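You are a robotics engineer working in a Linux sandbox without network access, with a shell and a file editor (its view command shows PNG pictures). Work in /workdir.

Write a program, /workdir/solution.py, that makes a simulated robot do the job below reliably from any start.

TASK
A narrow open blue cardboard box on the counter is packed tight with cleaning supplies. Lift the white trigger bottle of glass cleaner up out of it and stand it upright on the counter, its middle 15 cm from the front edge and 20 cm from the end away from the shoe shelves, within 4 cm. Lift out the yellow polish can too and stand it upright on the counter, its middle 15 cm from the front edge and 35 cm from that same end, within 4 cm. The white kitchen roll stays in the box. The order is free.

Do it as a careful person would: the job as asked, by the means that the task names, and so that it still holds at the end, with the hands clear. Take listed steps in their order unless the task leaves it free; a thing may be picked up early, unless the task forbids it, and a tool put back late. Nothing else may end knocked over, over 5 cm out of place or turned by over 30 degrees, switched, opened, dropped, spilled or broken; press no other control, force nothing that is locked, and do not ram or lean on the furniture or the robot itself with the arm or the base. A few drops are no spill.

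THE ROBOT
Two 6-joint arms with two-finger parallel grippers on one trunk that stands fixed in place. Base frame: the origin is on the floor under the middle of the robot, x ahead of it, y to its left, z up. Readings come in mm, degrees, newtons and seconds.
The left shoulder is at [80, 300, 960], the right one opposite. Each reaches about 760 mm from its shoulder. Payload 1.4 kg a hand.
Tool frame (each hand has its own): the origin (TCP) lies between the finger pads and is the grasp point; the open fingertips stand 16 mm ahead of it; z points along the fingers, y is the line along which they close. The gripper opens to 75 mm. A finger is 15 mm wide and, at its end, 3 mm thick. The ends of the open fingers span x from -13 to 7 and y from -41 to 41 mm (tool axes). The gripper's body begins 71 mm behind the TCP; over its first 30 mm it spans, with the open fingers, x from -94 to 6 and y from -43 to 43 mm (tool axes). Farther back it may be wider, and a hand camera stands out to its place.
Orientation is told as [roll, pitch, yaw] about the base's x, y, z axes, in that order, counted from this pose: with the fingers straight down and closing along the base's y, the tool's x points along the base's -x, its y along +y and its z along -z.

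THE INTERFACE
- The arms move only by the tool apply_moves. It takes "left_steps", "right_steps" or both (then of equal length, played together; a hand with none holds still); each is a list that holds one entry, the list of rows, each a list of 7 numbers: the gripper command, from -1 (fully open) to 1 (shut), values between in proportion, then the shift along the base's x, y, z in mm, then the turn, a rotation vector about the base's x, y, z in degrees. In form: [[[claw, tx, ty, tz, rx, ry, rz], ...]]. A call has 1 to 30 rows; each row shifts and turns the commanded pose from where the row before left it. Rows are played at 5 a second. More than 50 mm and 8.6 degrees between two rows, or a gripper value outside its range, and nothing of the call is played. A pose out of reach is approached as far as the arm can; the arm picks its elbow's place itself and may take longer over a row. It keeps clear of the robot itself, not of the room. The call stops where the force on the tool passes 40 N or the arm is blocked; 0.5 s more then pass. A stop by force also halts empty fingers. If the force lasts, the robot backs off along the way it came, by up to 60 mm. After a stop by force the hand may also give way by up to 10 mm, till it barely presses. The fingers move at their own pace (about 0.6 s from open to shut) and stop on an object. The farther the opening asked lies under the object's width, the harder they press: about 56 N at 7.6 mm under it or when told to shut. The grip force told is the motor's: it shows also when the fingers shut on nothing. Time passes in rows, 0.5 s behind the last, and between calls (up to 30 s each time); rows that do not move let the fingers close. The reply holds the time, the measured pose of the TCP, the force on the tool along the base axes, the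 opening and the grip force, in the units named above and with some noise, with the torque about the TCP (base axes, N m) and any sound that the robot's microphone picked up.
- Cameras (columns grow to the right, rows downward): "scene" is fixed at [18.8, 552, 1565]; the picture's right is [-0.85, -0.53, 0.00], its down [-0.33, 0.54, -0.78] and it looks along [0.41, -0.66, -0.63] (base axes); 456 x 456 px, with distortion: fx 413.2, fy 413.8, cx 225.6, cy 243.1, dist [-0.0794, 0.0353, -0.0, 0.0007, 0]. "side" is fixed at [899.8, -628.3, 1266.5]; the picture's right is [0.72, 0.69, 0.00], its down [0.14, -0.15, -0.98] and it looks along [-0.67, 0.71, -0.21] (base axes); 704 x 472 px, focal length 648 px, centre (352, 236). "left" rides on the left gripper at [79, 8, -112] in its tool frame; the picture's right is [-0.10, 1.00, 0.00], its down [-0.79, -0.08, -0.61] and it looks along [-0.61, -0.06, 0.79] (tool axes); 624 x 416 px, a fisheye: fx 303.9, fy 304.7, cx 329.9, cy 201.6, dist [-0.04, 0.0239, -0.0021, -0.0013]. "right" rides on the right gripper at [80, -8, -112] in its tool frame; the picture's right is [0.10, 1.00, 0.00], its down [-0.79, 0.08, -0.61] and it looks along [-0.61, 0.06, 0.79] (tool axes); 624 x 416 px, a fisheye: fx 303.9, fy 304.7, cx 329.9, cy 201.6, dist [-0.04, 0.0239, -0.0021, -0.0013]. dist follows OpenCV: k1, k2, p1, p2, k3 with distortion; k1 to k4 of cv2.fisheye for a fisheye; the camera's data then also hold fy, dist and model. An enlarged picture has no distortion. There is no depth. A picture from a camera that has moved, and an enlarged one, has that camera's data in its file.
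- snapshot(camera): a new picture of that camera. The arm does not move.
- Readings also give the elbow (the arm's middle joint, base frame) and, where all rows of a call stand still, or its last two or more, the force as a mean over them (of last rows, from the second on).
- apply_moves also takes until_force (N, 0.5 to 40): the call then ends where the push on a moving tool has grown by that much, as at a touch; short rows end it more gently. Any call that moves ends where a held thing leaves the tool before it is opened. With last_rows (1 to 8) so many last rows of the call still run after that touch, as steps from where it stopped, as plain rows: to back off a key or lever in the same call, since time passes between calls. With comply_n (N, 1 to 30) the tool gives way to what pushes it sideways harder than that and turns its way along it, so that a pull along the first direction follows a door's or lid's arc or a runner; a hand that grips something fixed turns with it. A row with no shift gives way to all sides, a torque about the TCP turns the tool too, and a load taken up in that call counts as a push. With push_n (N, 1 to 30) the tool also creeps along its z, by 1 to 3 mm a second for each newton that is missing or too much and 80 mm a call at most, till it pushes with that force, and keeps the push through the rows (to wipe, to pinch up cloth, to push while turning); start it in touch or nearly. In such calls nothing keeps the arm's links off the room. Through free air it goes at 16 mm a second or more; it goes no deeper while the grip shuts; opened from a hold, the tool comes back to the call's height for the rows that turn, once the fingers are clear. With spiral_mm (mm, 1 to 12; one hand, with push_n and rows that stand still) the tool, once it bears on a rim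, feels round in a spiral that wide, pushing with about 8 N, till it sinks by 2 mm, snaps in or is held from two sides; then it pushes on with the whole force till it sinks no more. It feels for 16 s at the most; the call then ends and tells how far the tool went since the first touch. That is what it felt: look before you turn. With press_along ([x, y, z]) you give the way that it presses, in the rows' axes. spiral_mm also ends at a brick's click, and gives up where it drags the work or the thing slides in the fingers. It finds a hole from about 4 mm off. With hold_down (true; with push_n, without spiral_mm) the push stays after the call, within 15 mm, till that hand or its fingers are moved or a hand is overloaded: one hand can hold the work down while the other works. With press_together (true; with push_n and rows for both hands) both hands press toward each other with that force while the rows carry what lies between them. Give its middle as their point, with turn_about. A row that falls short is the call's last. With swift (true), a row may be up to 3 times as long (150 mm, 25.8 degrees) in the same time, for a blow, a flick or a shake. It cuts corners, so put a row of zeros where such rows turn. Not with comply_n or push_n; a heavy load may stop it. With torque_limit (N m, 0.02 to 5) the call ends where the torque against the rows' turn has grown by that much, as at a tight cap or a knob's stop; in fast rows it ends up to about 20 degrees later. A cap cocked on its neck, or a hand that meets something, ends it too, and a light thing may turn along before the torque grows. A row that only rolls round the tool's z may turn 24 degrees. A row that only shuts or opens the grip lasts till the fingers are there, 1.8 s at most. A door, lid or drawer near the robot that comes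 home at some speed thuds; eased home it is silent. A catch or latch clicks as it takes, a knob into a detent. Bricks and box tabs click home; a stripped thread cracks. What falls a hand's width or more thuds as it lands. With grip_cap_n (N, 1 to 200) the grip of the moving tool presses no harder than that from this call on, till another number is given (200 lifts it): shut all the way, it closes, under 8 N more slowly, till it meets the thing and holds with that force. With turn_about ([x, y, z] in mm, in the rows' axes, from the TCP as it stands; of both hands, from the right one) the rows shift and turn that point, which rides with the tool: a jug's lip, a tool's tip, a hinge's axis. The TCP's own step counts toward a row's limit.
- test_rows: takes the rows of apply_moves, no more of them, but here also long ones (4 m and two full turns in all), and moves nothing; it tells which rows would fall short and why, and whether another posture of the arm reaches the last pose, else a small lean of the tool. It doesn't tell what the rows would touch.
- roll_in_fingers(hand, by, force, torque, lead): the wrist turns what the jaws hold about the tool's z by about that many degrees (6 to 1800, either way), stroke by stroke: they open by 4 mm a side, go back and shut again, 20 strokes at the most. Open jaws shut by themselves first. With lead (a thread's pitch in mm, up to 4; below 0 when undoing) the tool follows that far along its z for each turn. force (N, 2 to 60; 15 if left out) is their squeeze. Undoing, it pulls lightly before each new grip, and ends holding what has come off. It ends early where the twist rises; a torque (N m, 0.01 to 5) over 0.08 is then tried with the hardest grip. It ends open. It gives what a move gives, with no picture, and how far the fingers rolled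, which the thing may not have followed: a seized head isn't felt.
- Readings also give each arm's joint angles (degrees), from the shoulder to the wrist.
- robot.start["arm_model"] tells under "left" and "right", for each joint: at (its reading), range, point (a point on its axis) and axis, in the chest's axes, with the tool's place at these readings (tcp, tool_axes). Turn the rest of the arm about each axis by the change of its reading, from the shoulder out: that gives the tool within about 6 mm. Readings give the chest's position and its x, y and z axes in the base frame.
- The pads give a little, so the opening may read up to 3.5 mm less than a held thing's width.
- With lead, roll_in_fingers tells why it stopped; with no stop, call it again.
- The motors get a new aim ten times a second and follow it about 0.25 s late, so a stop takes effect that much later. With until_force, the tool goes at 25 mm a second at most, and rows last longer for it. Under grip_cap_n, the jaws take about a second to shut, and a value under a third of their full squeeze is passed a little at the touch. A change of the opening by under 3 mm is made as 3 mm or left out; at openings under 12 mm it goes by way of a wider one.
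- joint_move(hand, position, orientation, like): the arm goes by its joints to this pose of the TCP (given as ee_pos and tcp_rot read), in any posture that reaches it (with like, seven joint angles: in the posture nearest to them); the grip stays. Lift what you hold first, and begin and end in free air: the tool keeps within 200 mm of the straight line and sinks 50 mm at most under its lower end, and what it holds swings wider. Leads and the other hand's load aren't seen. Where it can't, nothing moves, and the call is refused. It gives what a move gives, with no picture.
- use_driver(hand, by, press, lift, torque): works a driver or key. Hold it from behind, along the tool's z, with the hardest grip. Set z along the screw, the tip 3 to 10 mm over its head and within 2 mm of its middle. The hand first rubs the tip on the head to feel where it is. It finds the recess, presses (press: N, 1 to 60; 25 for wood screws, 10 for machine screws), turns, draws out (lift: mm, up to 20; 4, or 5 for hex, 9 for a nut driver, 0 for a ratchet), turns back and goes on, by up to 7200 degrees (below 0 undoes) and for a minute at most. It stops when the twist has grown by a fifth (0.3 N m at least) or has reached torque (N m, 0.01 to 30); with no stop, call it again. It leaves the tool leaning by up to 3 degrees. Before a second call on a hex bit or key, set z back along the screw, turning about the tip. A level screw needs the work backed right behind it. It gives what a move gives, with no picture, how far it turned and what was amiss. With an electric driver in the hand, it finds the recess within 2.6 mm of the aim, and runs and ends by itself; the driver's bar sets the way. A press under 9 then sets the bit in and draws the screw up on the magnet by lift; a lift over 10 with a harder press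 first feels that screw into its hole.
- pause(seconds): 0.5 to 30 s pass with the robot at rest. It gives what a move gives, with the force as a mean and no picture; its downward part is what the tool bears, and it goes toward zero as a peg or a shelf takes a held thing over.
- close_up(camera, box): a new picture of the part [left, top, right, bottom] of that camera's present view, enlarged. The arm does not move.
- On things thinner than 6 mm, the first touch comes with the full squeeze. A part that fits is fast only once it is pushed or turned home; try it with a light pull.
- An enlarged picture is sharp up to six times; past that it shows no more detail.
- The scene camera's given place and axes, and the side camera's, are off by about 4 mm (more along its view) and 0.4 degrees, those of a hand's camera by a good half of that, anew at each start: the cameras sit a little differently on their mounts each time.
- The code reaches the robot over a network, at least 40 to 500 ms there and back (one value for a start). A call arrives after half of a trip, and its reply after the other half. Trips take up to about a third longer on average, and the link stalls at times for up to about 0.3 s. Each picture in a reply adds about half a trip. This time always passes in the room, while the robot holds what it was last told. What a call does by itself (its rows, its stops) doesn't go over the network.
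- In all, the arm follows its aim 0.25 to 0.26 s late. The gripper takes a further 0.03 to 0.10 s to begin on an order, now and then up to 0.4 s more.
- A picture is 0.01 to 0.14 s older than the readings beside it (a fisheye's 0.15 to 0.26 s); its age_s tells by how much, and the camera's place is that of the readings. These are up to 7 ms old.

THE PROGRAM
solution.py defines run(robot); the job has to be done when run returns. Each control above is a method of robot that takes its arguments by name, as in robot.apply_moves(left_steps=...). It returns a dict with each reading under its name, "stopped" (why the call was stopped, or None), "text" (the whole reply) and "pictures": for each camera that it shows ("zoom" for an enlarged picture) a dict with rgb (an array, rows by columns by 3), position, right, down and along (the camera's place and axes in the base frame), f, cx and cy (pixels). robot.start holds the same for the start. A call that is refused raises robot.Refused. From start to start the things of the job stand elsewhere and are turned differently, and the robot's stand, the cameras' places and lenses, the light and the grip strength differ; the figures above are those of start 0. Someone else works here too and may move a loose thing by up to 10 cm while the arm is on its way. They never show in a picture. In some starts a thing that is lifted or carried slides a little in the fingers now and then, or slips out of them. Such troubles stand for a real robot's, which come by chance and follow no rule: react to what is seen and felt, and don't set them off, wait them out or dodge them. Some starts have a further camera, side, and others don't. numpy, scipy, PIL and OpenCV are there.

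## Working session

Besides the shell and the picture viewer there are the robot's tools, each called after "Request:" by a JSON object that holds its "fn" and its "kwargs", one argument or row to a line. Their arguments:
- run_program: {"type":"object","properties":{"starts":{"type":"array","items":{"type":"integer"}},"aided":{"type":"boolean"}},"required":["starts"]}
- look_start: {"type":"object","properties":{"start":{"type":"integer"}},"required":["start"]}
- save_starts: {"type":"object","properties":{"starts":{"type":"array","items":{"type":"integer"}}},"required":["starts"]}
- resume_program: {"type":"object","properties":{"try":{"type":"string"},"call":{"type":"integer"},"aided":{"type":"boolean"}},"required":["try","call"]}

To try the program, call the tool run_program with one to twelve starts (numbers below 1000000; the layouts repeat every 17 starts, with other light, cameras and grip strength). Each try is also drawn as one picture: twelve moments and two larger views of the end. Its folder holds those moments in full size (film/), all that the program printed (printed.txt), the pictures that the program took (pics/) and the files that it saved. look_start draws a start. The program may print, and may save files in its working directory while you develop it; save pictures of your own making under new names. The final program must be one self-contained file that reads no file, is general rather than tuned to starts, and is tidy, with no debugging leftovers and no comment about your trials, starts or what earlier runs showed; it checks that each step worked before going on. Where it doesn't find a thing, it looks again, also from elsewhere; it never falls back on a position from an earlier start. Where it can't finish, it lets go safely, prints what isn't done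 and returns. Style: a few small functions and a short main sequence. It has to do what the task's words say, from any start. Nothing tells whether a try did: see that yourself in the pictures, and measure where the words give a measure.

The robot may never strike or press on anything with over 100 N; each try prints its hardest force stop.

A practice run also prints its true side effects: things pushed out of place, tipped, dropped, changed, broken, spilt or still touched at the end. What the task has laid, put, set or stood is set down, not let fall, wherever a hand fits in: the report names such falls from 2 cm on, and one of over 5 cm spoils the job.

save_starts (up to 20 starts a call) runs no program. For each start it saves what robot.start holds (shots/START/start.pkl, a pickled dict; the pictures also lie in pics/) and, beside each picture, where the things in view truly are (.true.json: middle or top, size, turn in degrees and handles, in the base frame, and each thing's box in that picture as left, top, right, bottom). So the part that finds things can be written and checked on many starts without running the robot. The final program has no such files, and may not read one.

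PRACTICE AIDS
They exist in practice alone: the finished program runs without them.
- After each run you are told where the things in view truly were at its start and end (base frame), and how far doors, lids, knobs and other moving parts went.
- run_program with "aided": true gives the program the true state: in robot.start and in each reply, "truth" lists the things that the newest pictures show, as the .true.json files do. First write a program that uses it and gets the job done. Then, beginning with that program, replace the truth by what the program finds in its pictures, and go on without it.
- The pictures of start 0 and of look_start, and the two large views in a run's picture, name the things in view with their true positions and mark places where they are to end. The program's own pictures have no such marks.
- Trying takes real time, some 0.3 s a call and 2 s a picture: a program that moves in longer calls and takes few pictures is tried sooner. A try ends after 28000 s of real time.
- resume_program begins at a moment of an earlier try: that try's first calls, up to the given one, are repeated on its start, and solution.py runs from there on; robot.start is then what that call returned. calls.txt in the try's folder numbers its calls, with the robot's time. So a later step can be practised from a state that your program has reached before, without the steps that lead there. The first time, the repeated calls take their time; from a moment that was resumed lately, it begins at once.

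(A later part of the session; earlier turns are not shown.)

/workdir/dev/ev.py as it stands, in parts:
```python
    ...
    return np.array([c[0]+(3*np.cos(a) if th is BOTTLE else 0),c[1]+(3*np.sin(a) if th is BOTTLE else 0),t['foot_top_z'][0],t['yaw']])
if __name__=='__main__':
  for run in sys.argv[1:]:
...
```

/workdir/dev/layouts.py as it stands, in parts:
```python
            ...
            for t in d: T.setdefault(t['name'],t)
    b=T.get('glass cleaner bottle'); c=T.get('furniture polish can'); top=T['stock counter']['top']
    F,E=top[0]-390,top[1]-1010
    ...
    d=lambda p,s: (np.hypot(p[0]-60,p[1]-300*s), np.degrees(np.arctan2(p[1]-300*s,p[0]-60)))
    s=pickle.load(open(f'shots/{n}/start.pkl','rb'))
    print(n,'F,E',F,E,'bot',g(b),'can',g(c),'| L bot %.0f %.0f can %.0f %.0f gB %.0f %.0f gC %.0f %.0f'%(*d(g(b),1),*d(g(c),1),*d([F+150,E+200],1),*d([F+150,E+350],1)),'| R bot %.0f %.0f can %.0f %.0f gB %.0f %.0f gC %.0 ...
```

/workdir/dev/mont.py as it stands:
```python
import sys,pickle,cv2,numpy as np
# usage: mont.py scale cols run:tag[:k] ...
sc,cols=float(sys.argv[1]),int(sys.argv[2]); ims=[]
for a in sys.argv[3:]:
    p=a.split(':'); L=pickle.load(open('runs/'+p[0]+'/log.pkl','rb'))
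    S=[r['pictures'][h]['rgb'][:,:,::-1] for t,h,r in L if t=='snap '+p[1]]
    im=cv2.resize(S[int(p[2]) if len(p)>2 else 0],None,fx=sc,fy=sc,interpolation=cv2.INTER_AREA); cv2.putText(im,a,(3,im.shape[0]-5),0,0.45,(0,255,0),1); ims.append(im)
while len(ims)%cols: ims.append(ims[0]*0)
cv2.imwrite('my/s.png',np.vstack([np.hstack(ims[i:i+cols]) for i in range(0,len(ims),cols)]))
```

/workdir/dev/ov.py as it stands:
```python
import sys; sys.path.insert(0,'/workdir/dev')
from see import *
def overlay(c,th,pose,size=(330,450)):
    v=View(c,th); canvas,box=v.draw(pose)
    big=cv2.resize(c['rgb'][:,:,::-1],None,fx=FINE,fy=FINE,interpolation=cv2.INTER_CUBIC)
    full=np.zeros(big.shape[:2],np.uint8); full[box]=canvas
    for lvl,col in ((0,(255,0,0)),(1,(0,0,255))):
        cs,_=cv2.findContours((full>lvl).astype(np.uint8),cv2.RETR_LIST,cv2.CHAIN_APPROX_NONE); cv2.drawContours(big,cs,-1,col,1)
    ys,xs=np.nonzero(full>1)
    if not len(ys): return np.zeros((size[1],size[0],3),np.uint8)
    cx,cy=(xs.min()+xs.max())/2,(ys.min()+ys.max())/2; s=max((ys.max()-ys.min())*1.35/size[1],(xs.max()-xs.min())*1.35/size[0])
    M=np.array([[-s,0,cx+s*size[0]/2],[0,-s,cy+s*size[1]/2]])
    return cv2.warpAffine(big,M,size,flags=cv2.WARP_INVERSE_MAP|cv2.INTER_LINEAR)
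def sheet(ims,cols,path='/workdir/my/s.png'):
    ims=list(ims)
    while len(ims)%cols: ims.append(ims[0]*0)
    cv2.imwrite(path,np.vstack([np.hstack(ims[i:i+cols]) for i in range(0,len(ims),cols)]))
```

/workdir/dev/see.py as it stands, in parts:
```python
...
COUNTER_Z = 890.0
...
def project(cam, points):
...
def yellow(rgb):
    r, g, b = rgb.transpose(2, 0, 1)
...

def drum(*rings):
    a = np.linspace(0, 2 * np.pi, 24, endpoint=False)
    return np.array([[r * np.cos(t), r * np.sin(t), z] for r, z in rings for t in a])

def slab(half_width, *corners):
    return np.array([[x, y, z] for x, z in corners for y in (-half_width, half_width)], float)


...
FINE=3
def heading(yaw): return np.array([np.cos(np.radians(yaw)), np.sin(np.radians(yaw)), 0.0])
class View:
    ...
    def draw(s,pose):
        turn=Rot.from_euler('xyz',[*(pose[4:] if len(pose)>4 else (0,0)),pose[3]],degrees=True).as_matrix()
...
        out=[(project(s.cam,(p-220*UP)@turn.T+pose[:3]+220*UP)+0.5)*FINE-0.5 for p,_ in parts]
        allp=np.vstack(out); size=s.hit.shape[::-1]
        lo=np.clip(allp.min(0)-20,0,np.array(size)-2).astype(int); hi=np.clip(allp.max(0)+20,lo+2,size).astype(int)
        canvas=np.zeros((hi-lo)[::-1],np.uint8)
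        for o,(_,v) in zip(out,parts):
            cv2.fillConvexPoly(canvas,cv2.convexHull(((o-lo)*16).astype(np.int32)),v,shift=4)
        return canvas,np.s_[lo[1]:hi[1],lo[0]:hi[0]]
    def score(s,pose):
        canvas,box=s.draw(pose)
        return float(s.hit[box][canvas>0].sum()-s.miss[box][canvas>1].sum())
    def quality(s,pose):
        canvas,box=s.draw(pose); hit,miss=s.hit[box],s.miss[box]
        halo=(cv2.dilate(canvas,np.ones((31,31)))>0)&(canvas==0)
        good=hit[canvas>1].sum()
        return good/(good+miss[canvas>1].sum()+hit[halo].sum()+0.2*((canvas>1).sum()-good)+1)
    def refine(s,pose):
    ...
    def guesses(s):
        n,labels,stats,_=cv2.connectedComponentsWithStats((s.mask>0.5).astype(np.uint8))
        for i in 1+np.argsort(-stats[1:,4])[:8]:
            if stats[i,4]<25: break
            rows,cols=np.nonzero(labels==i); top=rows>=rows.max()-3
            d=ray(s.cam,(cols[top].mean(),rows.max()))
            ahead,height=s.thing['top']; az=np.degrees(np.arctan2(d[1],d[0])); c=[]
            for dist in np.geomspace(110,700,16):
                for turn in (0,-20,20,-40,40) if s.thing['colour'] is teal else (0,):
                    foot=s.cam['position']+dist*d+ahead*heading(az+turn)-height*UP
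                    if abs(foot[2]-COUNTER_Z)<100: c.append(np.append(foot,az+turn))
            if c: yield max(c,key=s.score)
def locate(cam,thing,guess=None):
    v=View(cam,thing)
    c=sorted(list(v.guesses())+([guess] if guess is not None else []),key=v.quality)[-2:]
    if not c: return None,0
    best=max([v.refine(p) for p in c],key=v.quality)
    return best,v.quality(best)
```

View /workdir/my/s.png

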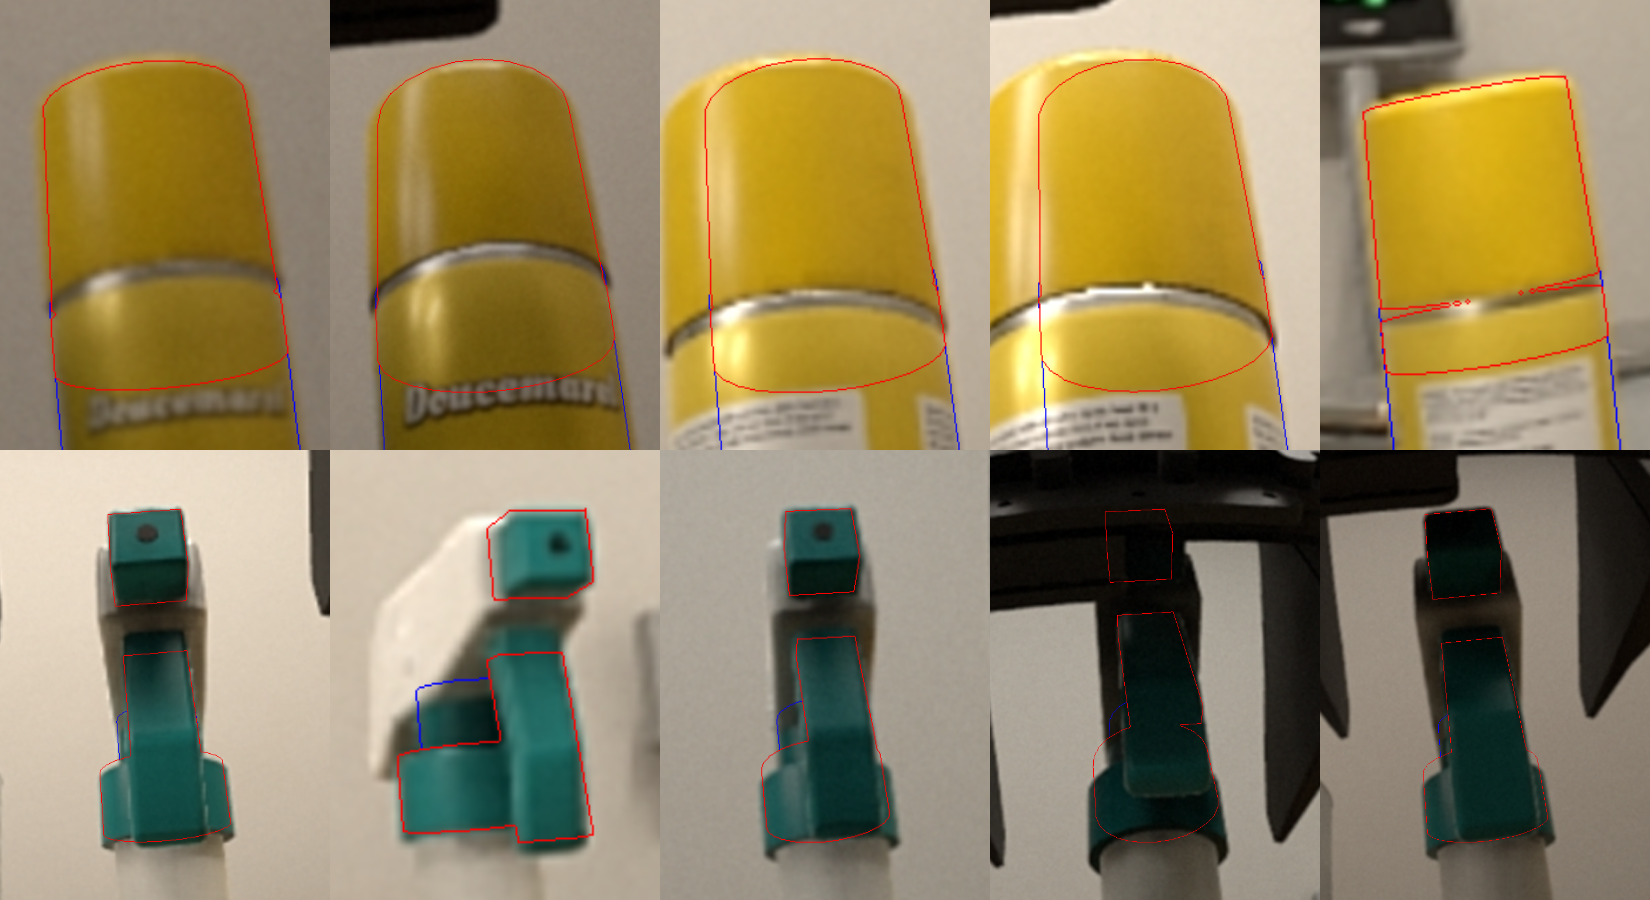

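```bash
cd /workdir; python - <<'E'
s=open('dev/see.py').read()
a=s.index('def bottle_parts'); b=s.index('FINE=3')
s=s[:a]+'''BQ=(16.5,210,227,7,-47,-42,203,-36,-41,246,8,-58,-44,253,268,14,-48,222)
def bottle_parts(q=BQ):
    r,z0,z1,w,xa,xb,za,xc,xd,zb,wn,n0,n1,nz0,nz1,rn,xm,zm=q
    return [(drum((11, 227), (11, 242)),1),(drum((r, z0), (r, z1)),2),(drum((rn,195),(rn,z0)),0),
            (slab(w, (xa, za), (xb, za), (xc, zb), (xd, zb),(xm,zm)),2), (slab(wn, (n0, nz0), (n1, nz0), (n1, nz1), (n0, nz1)),2)]
CQ=(28,164,26.5,216,28.5,147,160,212,24.5)
def can_parts(q=CQ):
    r0,z0,r1,z1,r,za,zb,z2,r2=q
    return [(drum((r0, z0), (r1, z2),(r2,z1)),2),(drum((r,zb),(r,z0)),0),(drum((r, za), (r, zb)),2),(drum((r,90),(r,za)),1)]
BOTTLE=dict(name='glass cleaner bottle',colour=teal,top=(58,268),parts=bottle_parts())
CAN=dict(name='furniture polish can',colour=yellow,top=(26,216),parts=can_parts())
'''+s[b:]
s=s.replace("parts=[(p,1) for p in s.thing['maybe']]+[(p,2) for p in s.thing['coloured']]","parts=s.thing['parts']")
s=s.replace("    return np.clip((g - b - np.maximum(0, abs(r - g) - 0.25 * g) * 2) / (g + 15) * 2 - 0.3, 0, 1)","    mask = np.clip((g - b - np.maximum(0, abs(r - g) - 0.3 * g) * 2) / (g + 15) * 2.5 - 0.35, 0, 1)\n    return cv2.morphologyEx(mask, cv2.MORPH_CLOSE, np.ones((1, 9)))")
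s=s.replace("<70: c.append","<100: c.append")
open('dev/see.py','w').write(s)
E
cat > dev/calib.py <<'E'
import sys,pickle; sys.path.insert(0,'/workdir/dev')
import see
from see import *; from ev import tp
from ov import *
which=sys.argv[1]; th,fn,q,fixed=(BOTTLE,bottle_parts,BQ,(0,1)) if which=='glass' else (CAN,can_parts,CQ,(4,3))
q=np.array(q,float); V=[]
for run in ('009_start1','009_start29','009_start5','009_start9'):
    for t,h,r in pickle.load(open(f'runs/{run}/log.pkl','rb')):
        if t=='snap survey' or t in ['snap '+which+' app%d'%d for d in (150,90,40)]:
            c=r['pictures'][h]; p,_=locate(c,th); T=tp([x for x in r['truth'] if x['name']==th['name']][0],th)
            V.append([View(c,th),np.append(p,[0,0]),T,run+t[4:]])
for it in range(5):
    for v in V: v[1]=v[0].refine(v[1])
    N=[v[0].score(v[1]) for v in V]
    def tot(q):
        th['parts']=fn(q); return sum(v[0].score(v[1])/n for v,n in zip(V,N))
    for i in range(len(q)):
        if i in fixed: continue
        ds=[0,-.2,.2,-.5,.5,-1,1,-2,2]; sc=[tot(q+d*np.eye(len(q))[i])-0.002*abs(d) for d in ds]; q[i]+=ds[int(np.argmax(sc))]
    print(round(tot(q)/len(V),4),np.round(q,1).tolist())
for v in V: print(v[3],np.round(v[1][:4]-v[2],1),np.round(v[1][4:],1),round(v[0].quality(v[1]),2))
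sheet([overlay(v[0].cam,th,v[1],(260,350)) for v in V[:12]],6)
E
python dev/calib.py furni; cp my/s.png my/s1.png; python dev/calib.py glass; python -c "
import cv2,numpy as np; cv2.imwrite('my/s.png',np.vstack([cv2.imread('my/s1.png'),cv2.imread('my/s.png')]))"
```

```text
1.0035 [28.0, 164.0, 27.0, 216.0, 28.5, 149.0, 160.2, 213.0, 24.0]
1.002 [28.0, 164.0, 27.2, 216.0, 28.5, 151.0, 160.2, 213.2, 24.0]
1.0021 [28.0, 164.0, 27.2, 216.0, 28.5, 153.0, 160.2, 213.4, 24.0]
1.0024 [28.0, 164.0, 27.2, 216.0, 28.5, 155.0, 160.2, 213.4, 24.0]
1.0026 [28.0, 164.0, 27.2, 216.0, 28.5, 157.0, 160.2, 213.4, 24.0]
009_start1 survey [   2.2   -9.6  -12.7 -157.1] [0.4 4.2] 0.89
009_start1 furni app150 [  14.7   -4.2   -3.1 -123.2] [ 0.5 -0.6] 0.92
009_start1 furni app90 [  13.3   -1.6   -1.7 -123.3] [ 0.9 -0.2] 0.9
009_start1 furni app40 [ 1.280e+01 -4.000e-01  1.000e-01 -1.237e+02] [ 0.8 -0.7] 0.87
009_start29 survey [   9.7   -7.3  -14.7 -167.7] [1.7 2.7] 0.86
009_start29 furni app150 [  12.8    2.    -1.8 -158.1] [-0.9 -1.1] 0.92
009_start29 furni app90 [  11.9    2.1   -1.9 -159. ] [-0.9 -0.3] 0.93
009_start29 furni app40 [  10.4    3.1   -0.3 -159.1] [-0.9 -0.4] 0.92
009_start5 survey [  8.1 -13.8 -13.4  74.3] [-0.6  4.1] 0.91
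009_start5 furni app150 [12.2 -6.9 -5.1 80.9] [-1.4  0.2] 0.91
009_start5 furni app90 [11.3 -2.5 -3.  81.1] [-0.7 -0.1] 0.9
009_start5 furni app40 [10.1 -0.2 -2.1 80.4] [-0.7  0.3] 0.85
009_start9 survey [  -8.4    6.1   36.9 -145.7] [ 5.  -4.8] 0.89
009_start9 furni app150 [ -12.3  -14.6   21.4 -118.4] [-1.  -3.2] 0.91
009_start9 furni app90 [ -14.7  -12.7   28.  -119.4] [-0.3 -5.1] 0.89
009_start9 furni app40 [-162.    30.7  -11.3 -123.8] [0. 0.] 0.0
1.0324 [16.5, 210.0, 226.5, 6.8, -47.0, -40.0, 202.5, -36.0, -43.0, 247.0, 7.0, -58.0, -46.0, 254.0, 267.8, 14.0, -48.0, 222.0]
1.0034 [16.5, 210.0, 226.3, 6.6, -47.0, -40.0, 202.5, -36.0, -44.0, 247.0, 7.2, -58.2, -46.0, 254.0, 267.8, 14.0, -48.0, 222.0]
1.0006 [16.5, 210.0, 226.3, 6.4, -47.2, -40.0, 202.5, -36.0, -44.2, 247.2, 7.2, -58.2, -46.0, 254.0, 267.8, 14.0, -48.2, 222.0]
1.0002 [16.5, 210.0, 226.3, 6.4, -47.2, -40.0, 202.5, -36.0, -44.2, 247.2, 7.2, -58.4, -46.0, 254.2, 267.8, 14.0, -48.2, 222.0]
1.0 [16.5, 210.0, 226.3, 6.4, -47.2, -40.0, 202.5, -36.0, -44.2, 247.2, 7.2, -58.6, -46.0, 254.2, 267.8, 14.0, -48.2, 222.0]
009_start1 survey [ 10.1 -10.8 -11.3  -2.7] [2.8 2.8] 0.86
009_start1 glass app150 [10.  -4.2 -4.  -1.4] [1.4 0.3] 0.88
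009_start1 glass app90 [10.  -0.9 -3.3 -1.2] [ 1.2 -0.4] 0.9
009_start1 glass app40 [10.6  0.4 -2.1 -1.3] [ 1.3 -1. ] 0.89
009_start29 survey [  8.8  -4.7 -14.   -0.2] [-0.1  0.9] 0.86
009_start29 glass app150 [ 7.7 -1.2 -3.6 -0.6] [-0.5 -0.5] 0.89
009_start29 glass app90 [ 7.9 -0.  -2.8 -0.5] [-0.5 -1.1] 0.91
009_start29 glass app40 [ 8.9  0.7 -1.2 -0.3] [-0.8 -1.6] 0.9
009_start5 survey [ 15.3 -11.  -11.7  -1.3] [-1.5  3.1] 0.84
009_start5 glass app150 [ 8.1 -8.2 -6.7 -2.3] [0.6 1. ] 0.88
009_start5 glass app90 [ 6.1 -6.6 -4.7 -2.7] [ 0.7 -0.1] 0.91
009_start5 glass app40 [ 6.4 -4.1 -2.9 -2.6] [ 0.4 -1. ] 0.87
009_start9 survey [-5.3  4.4 41.  -1.1] [ 3.4 -5.2] 0.87
009_start9 glass app150 [-14.6 -10.3  27.4   0.2] [-0.  -3.1] 0.87
009_start9 glass app90 [-13.4  -7.3  32.    0.1] [ 1. -6.] 0.86
009_start9 glass app40 [-9.6 -5.2 30.6  0.7] [ 1.4 -6. ] 0.73
```

View /workdir/my/s.png

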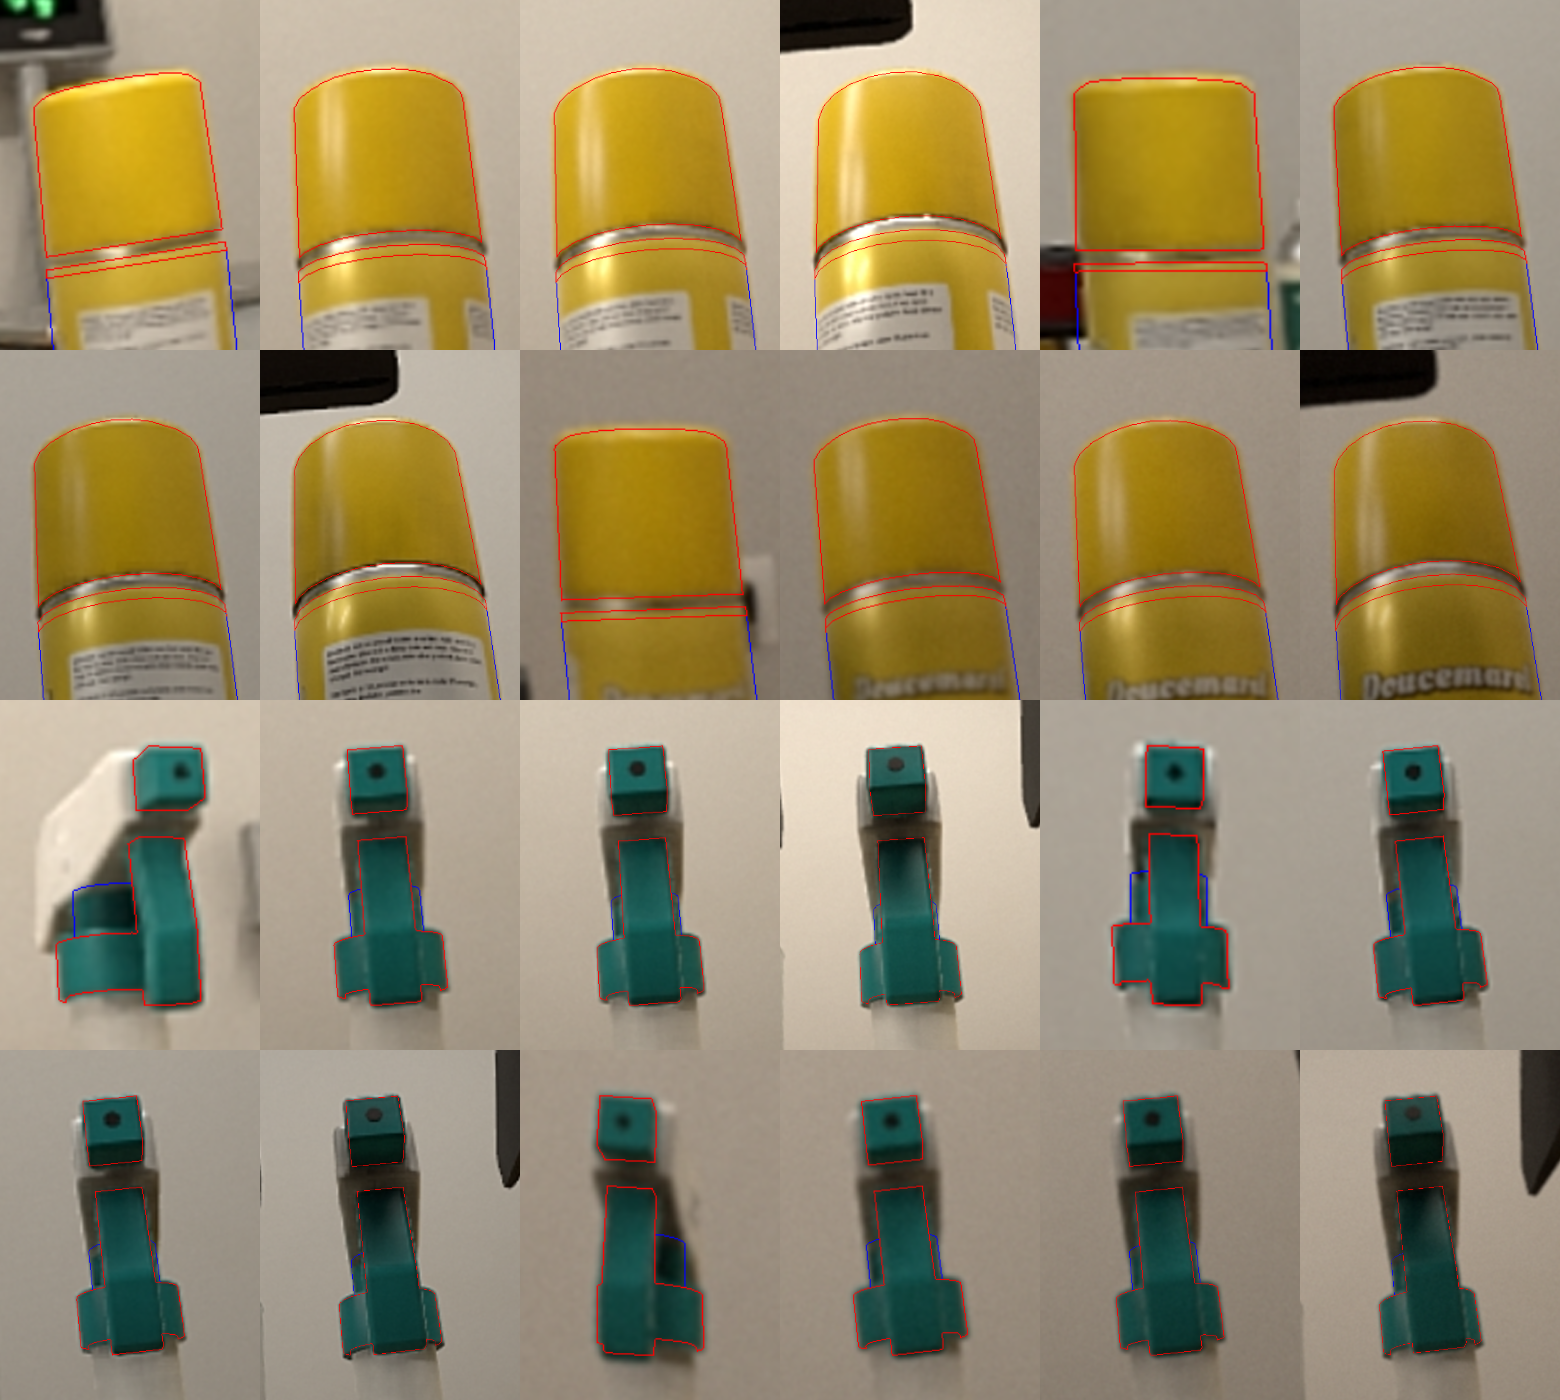

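```bash
cd /workdir; python dev/mont.py 1 2 "006_start12:corner far" "006_start12:corner near:0" "006_start12:corner near:1" "006_start12:corner near:2"; python - <<'E'
import pickle
L=pickle.load(open('/workdir/runs/006_start12/log.pkl','rb'))
for t,h,r in L:
    if t.startswith('snap corner'): print(t,r['reading']['right_ee_pos'],r['reading']['right_tcp_rot'],r['pictures']['right']['position'])
E
```

```text
snap corner far [275.9, -329.8, 1096.5] [0.0, -24.9, -0.1] [ 156.9 -338.2 1164.5]
snap corner near [490.4, -389.7, 1011.2] [0.0, -19.9, 0.0] [ 377.7 -397.9 1089. ]
snap corner near [500.0, -419.9, 939.5] [-0.2, -29.9, 0.1] [ 375.3 -428.4  996.4]
snap corner near [530.3, -450.7, 936.7] [0.2, -14.6, 0.1] [ 425.2 -459.5 1024.8]
```

View /workdir/my/s.png

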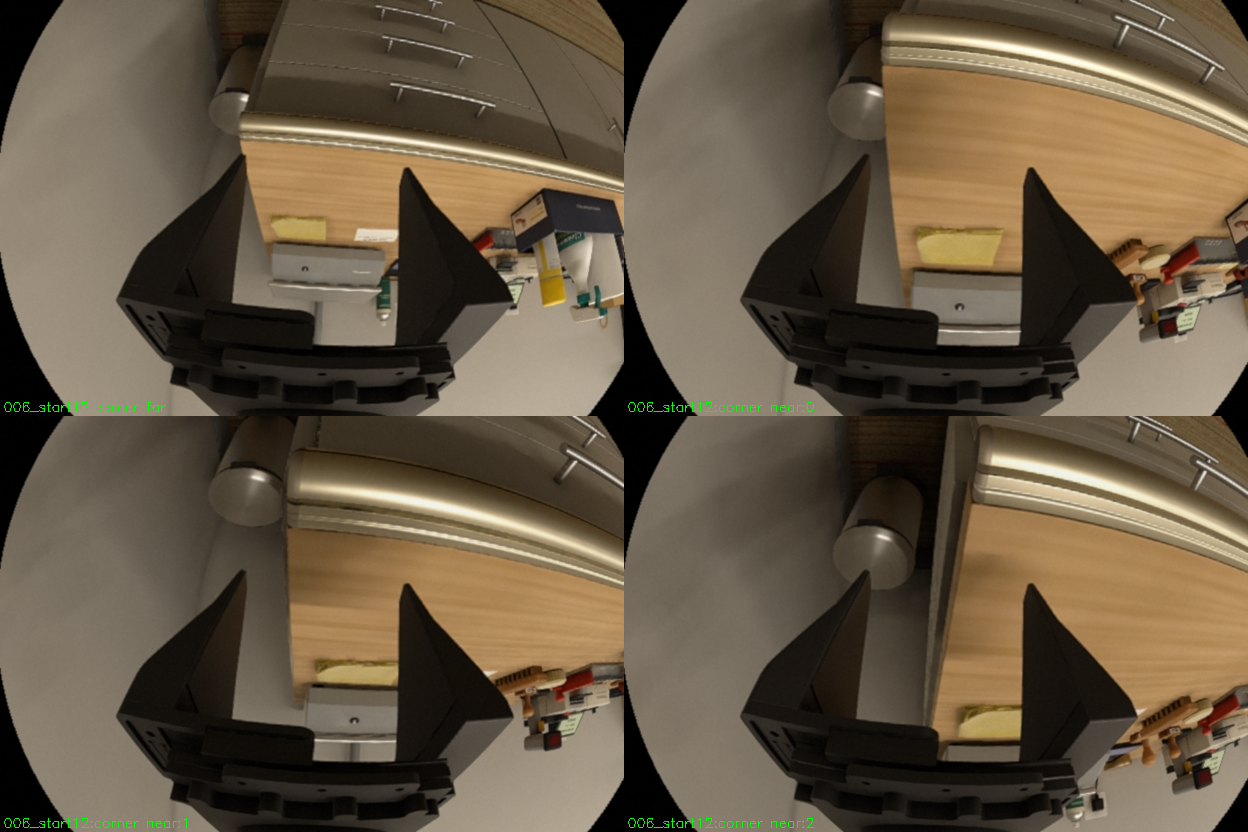

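```bash
cd /workdir; cat > dev/edge.py <<'E'
import sys,json,glob,pickle; sys.path.insert(0,'/workdir/dev')
from see import *
from ov import sheet
def truthFE(n):
    for m in (n,n%17,n%17+17):
      for f in glob.glob(f'/workdir/shots/{m}/pics/*.true.json'):
        d=json.load(open(f)); d=d if isinstance(d,list) else d.get('things',d)
        for t in d:
            if t['name']=='stock counter': return t['top'][0]-390,t['top'][1]-1010
def plan(cam,img,xs,ys):
    g=np.stack([*np.meshgrid(xs,ys,indexing='ij'),np.full((len(xs),len(ys)),COUNTER_Z)],-1)
    return cv2.remap(img,project(cam,g).astype(np.float32),None,cv2.INTER_LINEAR)
if __name__=='__main__':
    ims=[]
    for n in list(range(34))+[1000,1001]:
        c=pickle.load(open(f'shots/{n}/start.pkl','rb'))['pictures']['scene']; F,E=truthFE(n)
        im=plan(c,c['rgb'],F+np.arange(200,-100,-2.5),np.arange(700,-600,-3.4))[:,:,::-1].copy()
        im[80,::6]=(0,0,255); im[::4,int((700-E)/3.4)]=(0,0,255); cv2.putText(im,str(n),(3,115),0,0.5,(0,255,0))
        ims.append(im)
    sheet(ims,4)
E
python dev/edge.py
```

```text
(no output)
```

View /workdir/my/s.png

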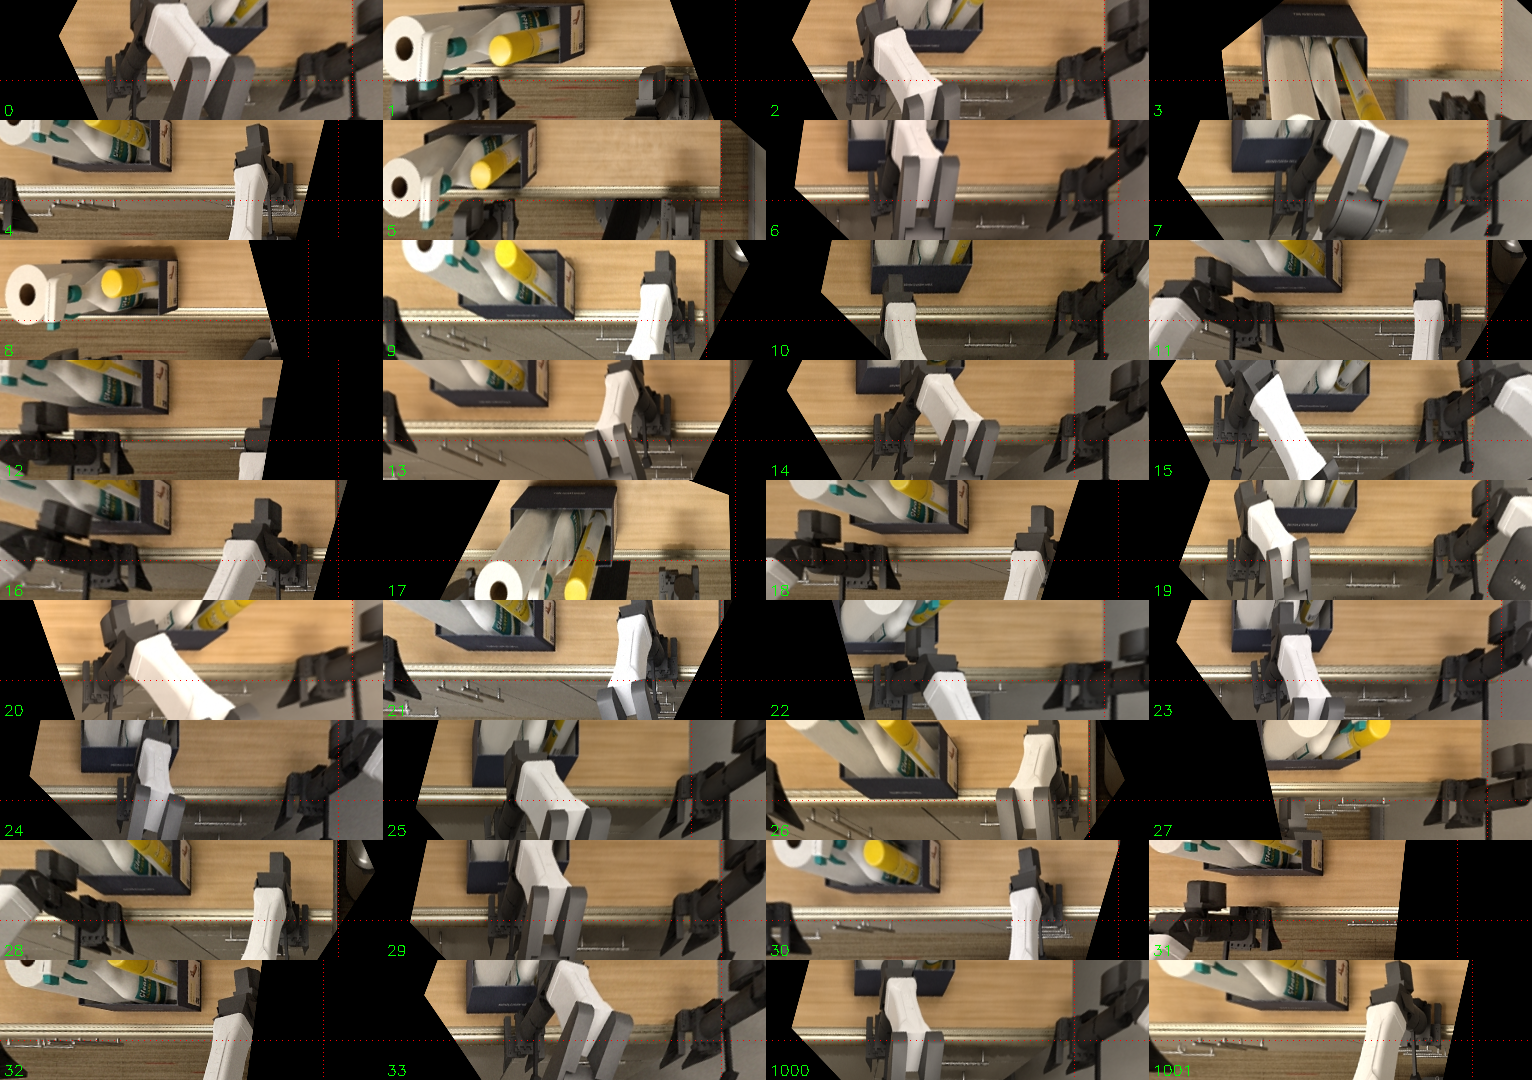

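```bash
cd /workdir; cat > dev/edge2.py <<'E'
from edge import *
def front(cam):
    xs,ys=np.arange(200,750,2.0),np.arange(-600,700,4.0)
    rgb=cv2.GaussianBlur(plan(cam,cam['rgb'].astype(np.float32),xs,ys),(0,0),2,sigmaY=0.5)
    r,g,b=rgb.transpose(2,0,1)
    orange=(r-g)+0.0*(g-b); typical=np.percentile(orange[r>0],85)
    wood=np.clip((orange/typical-0.5)/0.35,0,1)
    level=np.median(g[wood>0.9])
    rail=(1-wood)*np.clip(g/level*2-0.6,0,1)
    n=10
    beyond=cv2.blur(wood,(1,n),anchor=(0,0)); before=cv2.blur(rail,(1,n),anchor=(0,n-1))
    step=(beyond*before)**2
    best=[]
    for a in np.arange(-6,6.1,0.5):
        M=np.array([[1,0,0],[np.tan(np.radians(a))*2,1,np.tan(np.radians(a))*ys[0]/2]])
        prof=cv2.warpAffine(step,M,step.shape[::-1],flags=cv2.WARP_INVERSE_MAP|cv2.INTER_LINEAR).sum(1)*4
        i=prof.argmax(); best.append((prof[i],a,xs[i],prof[abs(xs-xs[i])>30].max()))
    return max(best),best[12]
if __name__=='__main__':
  out=[]
  for n in list(range(34))+[1000,1001,1002]:
    c=pickle.load(open(f'shots/{n}/start.pkl','rb'))['pictures']['scene']; F,E=truthFE(n)
    (s,a,x,s2),(s0,_,x0,_)=front(c); out.append((x-F,x0-F,a))
    print(n,np.round(c['position']),'x-F %.0f yaw %.1f score %.0f second %.0f | %.0f'%(x-F,a,s,s2,x0-F))
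  print(np.mean(out,0),np.std(out,0))
E
python dev/edge2.py
```

```text
0 [  19.  552. 1565.] x-F 34 yaw 0.0 score 158 second 22 | 34
1 [ 611. -574. 1641.] x-F 34 yaw -0.5 score 222 second 136 | 34
2 [  20.  522. 1678.] x-F 36 yaw 0.0 score 403 second 25 | 36
3 [1028.  380. 1538.] x-F 32 yaw 0.5 score 247 second 34 | 30
4 [ 231. -479. 1756.] x-F 40 yaw 0.0 score 571 second 119 | 40
5 [ 785. -276. 1812.] x-F 36 yaw 0.0 score 414 second 37 | 36
6 [-124.  442. 1653.] x-F 38 yaw 0.0 score 380 second 18 | 38
7 [-287.  750. 1794.] x-F 40 yaw -0.5 score 328 second 34 | 38
8 [ 633. -439. 1763.] x-F 32 yaw 0.0 score 240 second 116 | 32
9 [  83. -446. 1739.] x-F 30 yaw 0.0 score 309 second 59 | 30
10 [  19.  395. 1674.] x-F 36 yaw 0.0 score 440 second 7 | 36
11 [ 221. -414. 1742.] x-F 38 yaw 0.0 score 368 second 35 | 38
12 [ 400. -562. 1689.] x-F 32 yaw 0.0 score 393 second 71 | 32
13 [ -62. -662. 2020.] x-F 50 yaw 0.0 score 593 second 97 | 50
14 [-145.  767. 1872.] x-F 38 yaw 0.0 score 297 second 29 | 38
15 [ -98.  675. 2048.] x-F 38 yaw 0.5 score 352 second 127 | 40
16 [ 211. -603. 1610.] x-F 32 yaw 0.0 score 198 second 61 | 32
17 [ 952. -235. 1645.] x-F 28 yaw 0.0 score 277 second 42 | 28
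18 [ 238. -519. 1708.] x-F 34 yaw 0.5 score 286 second 69 | 34
19 [-230.  523. 1990.] x-F 36 yaw 0.0 score 393 second 35 | 36
20 [ 116.  658. 1597.] x-F 42 yaw 0.0 score 291 second 41 | 42
21 [  85. -466. 1723.] x-F 40 yaw 0.5 score 580 second 132 | 42
22 [ 218.  700. 1690.] x-F 34 yaw 0.0 score 258 second 38 | 34
23 [  -4.  485. 1716.] x-F 38 yaw 0.0 score 442 second 21 | 38
24 [ -61.  416. 1712.] x-F 36 yaw 0.0 score 441 second 22 | 36
25 [ -24.  521. 1596.] x-F 36 yaw 0.0 score 361 second 12 | 36
26 [ -26. -437. 1689.] x-F 30 yaw 0.0 score 259 second 51 | 30
27 [ 358.  595. 1682.] x-F 46 yaw 0.0 score 382 second 36 | 46
28 [ 165. -453. 1688.] x-F 30 yaw 0.0 score 352 second 43 | 30
29 [ -17.  482. 1627.] x-F 34 yaw 0.0 score 363 second 19 | 34
30 [ 220. -451. 1814.] x-F 36 yaw 0.0 score 635 second 154 | 36
31 [ 354. -489. 1763.] x-F 34 yaw 0.0 score 367 second 52 | 34
32 [ 278. -549. 1633.] x-F 42 yaw 0.0 score 550 second 65 | 42
33 [ -25.  561. 1630.] x-F 38 yaw -0.5 score 215 second 19 | 36
1000 [ -24.  432. 1707.] x-F 32 yaw 0.0 score 471 second 25 | 32
1001 [ 223. -526. 1646.] x-F 40 yaw 0.5 score 550 second 125 | 42
1002 [ 933. -131. 1742.] x-F 42 yaw 0.0 score 447 second 40 | 42
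[3.63243243e+01 3.63243243e+01 2.70270270e-02] [4.5443999  4.70798088 0.23091902]
```

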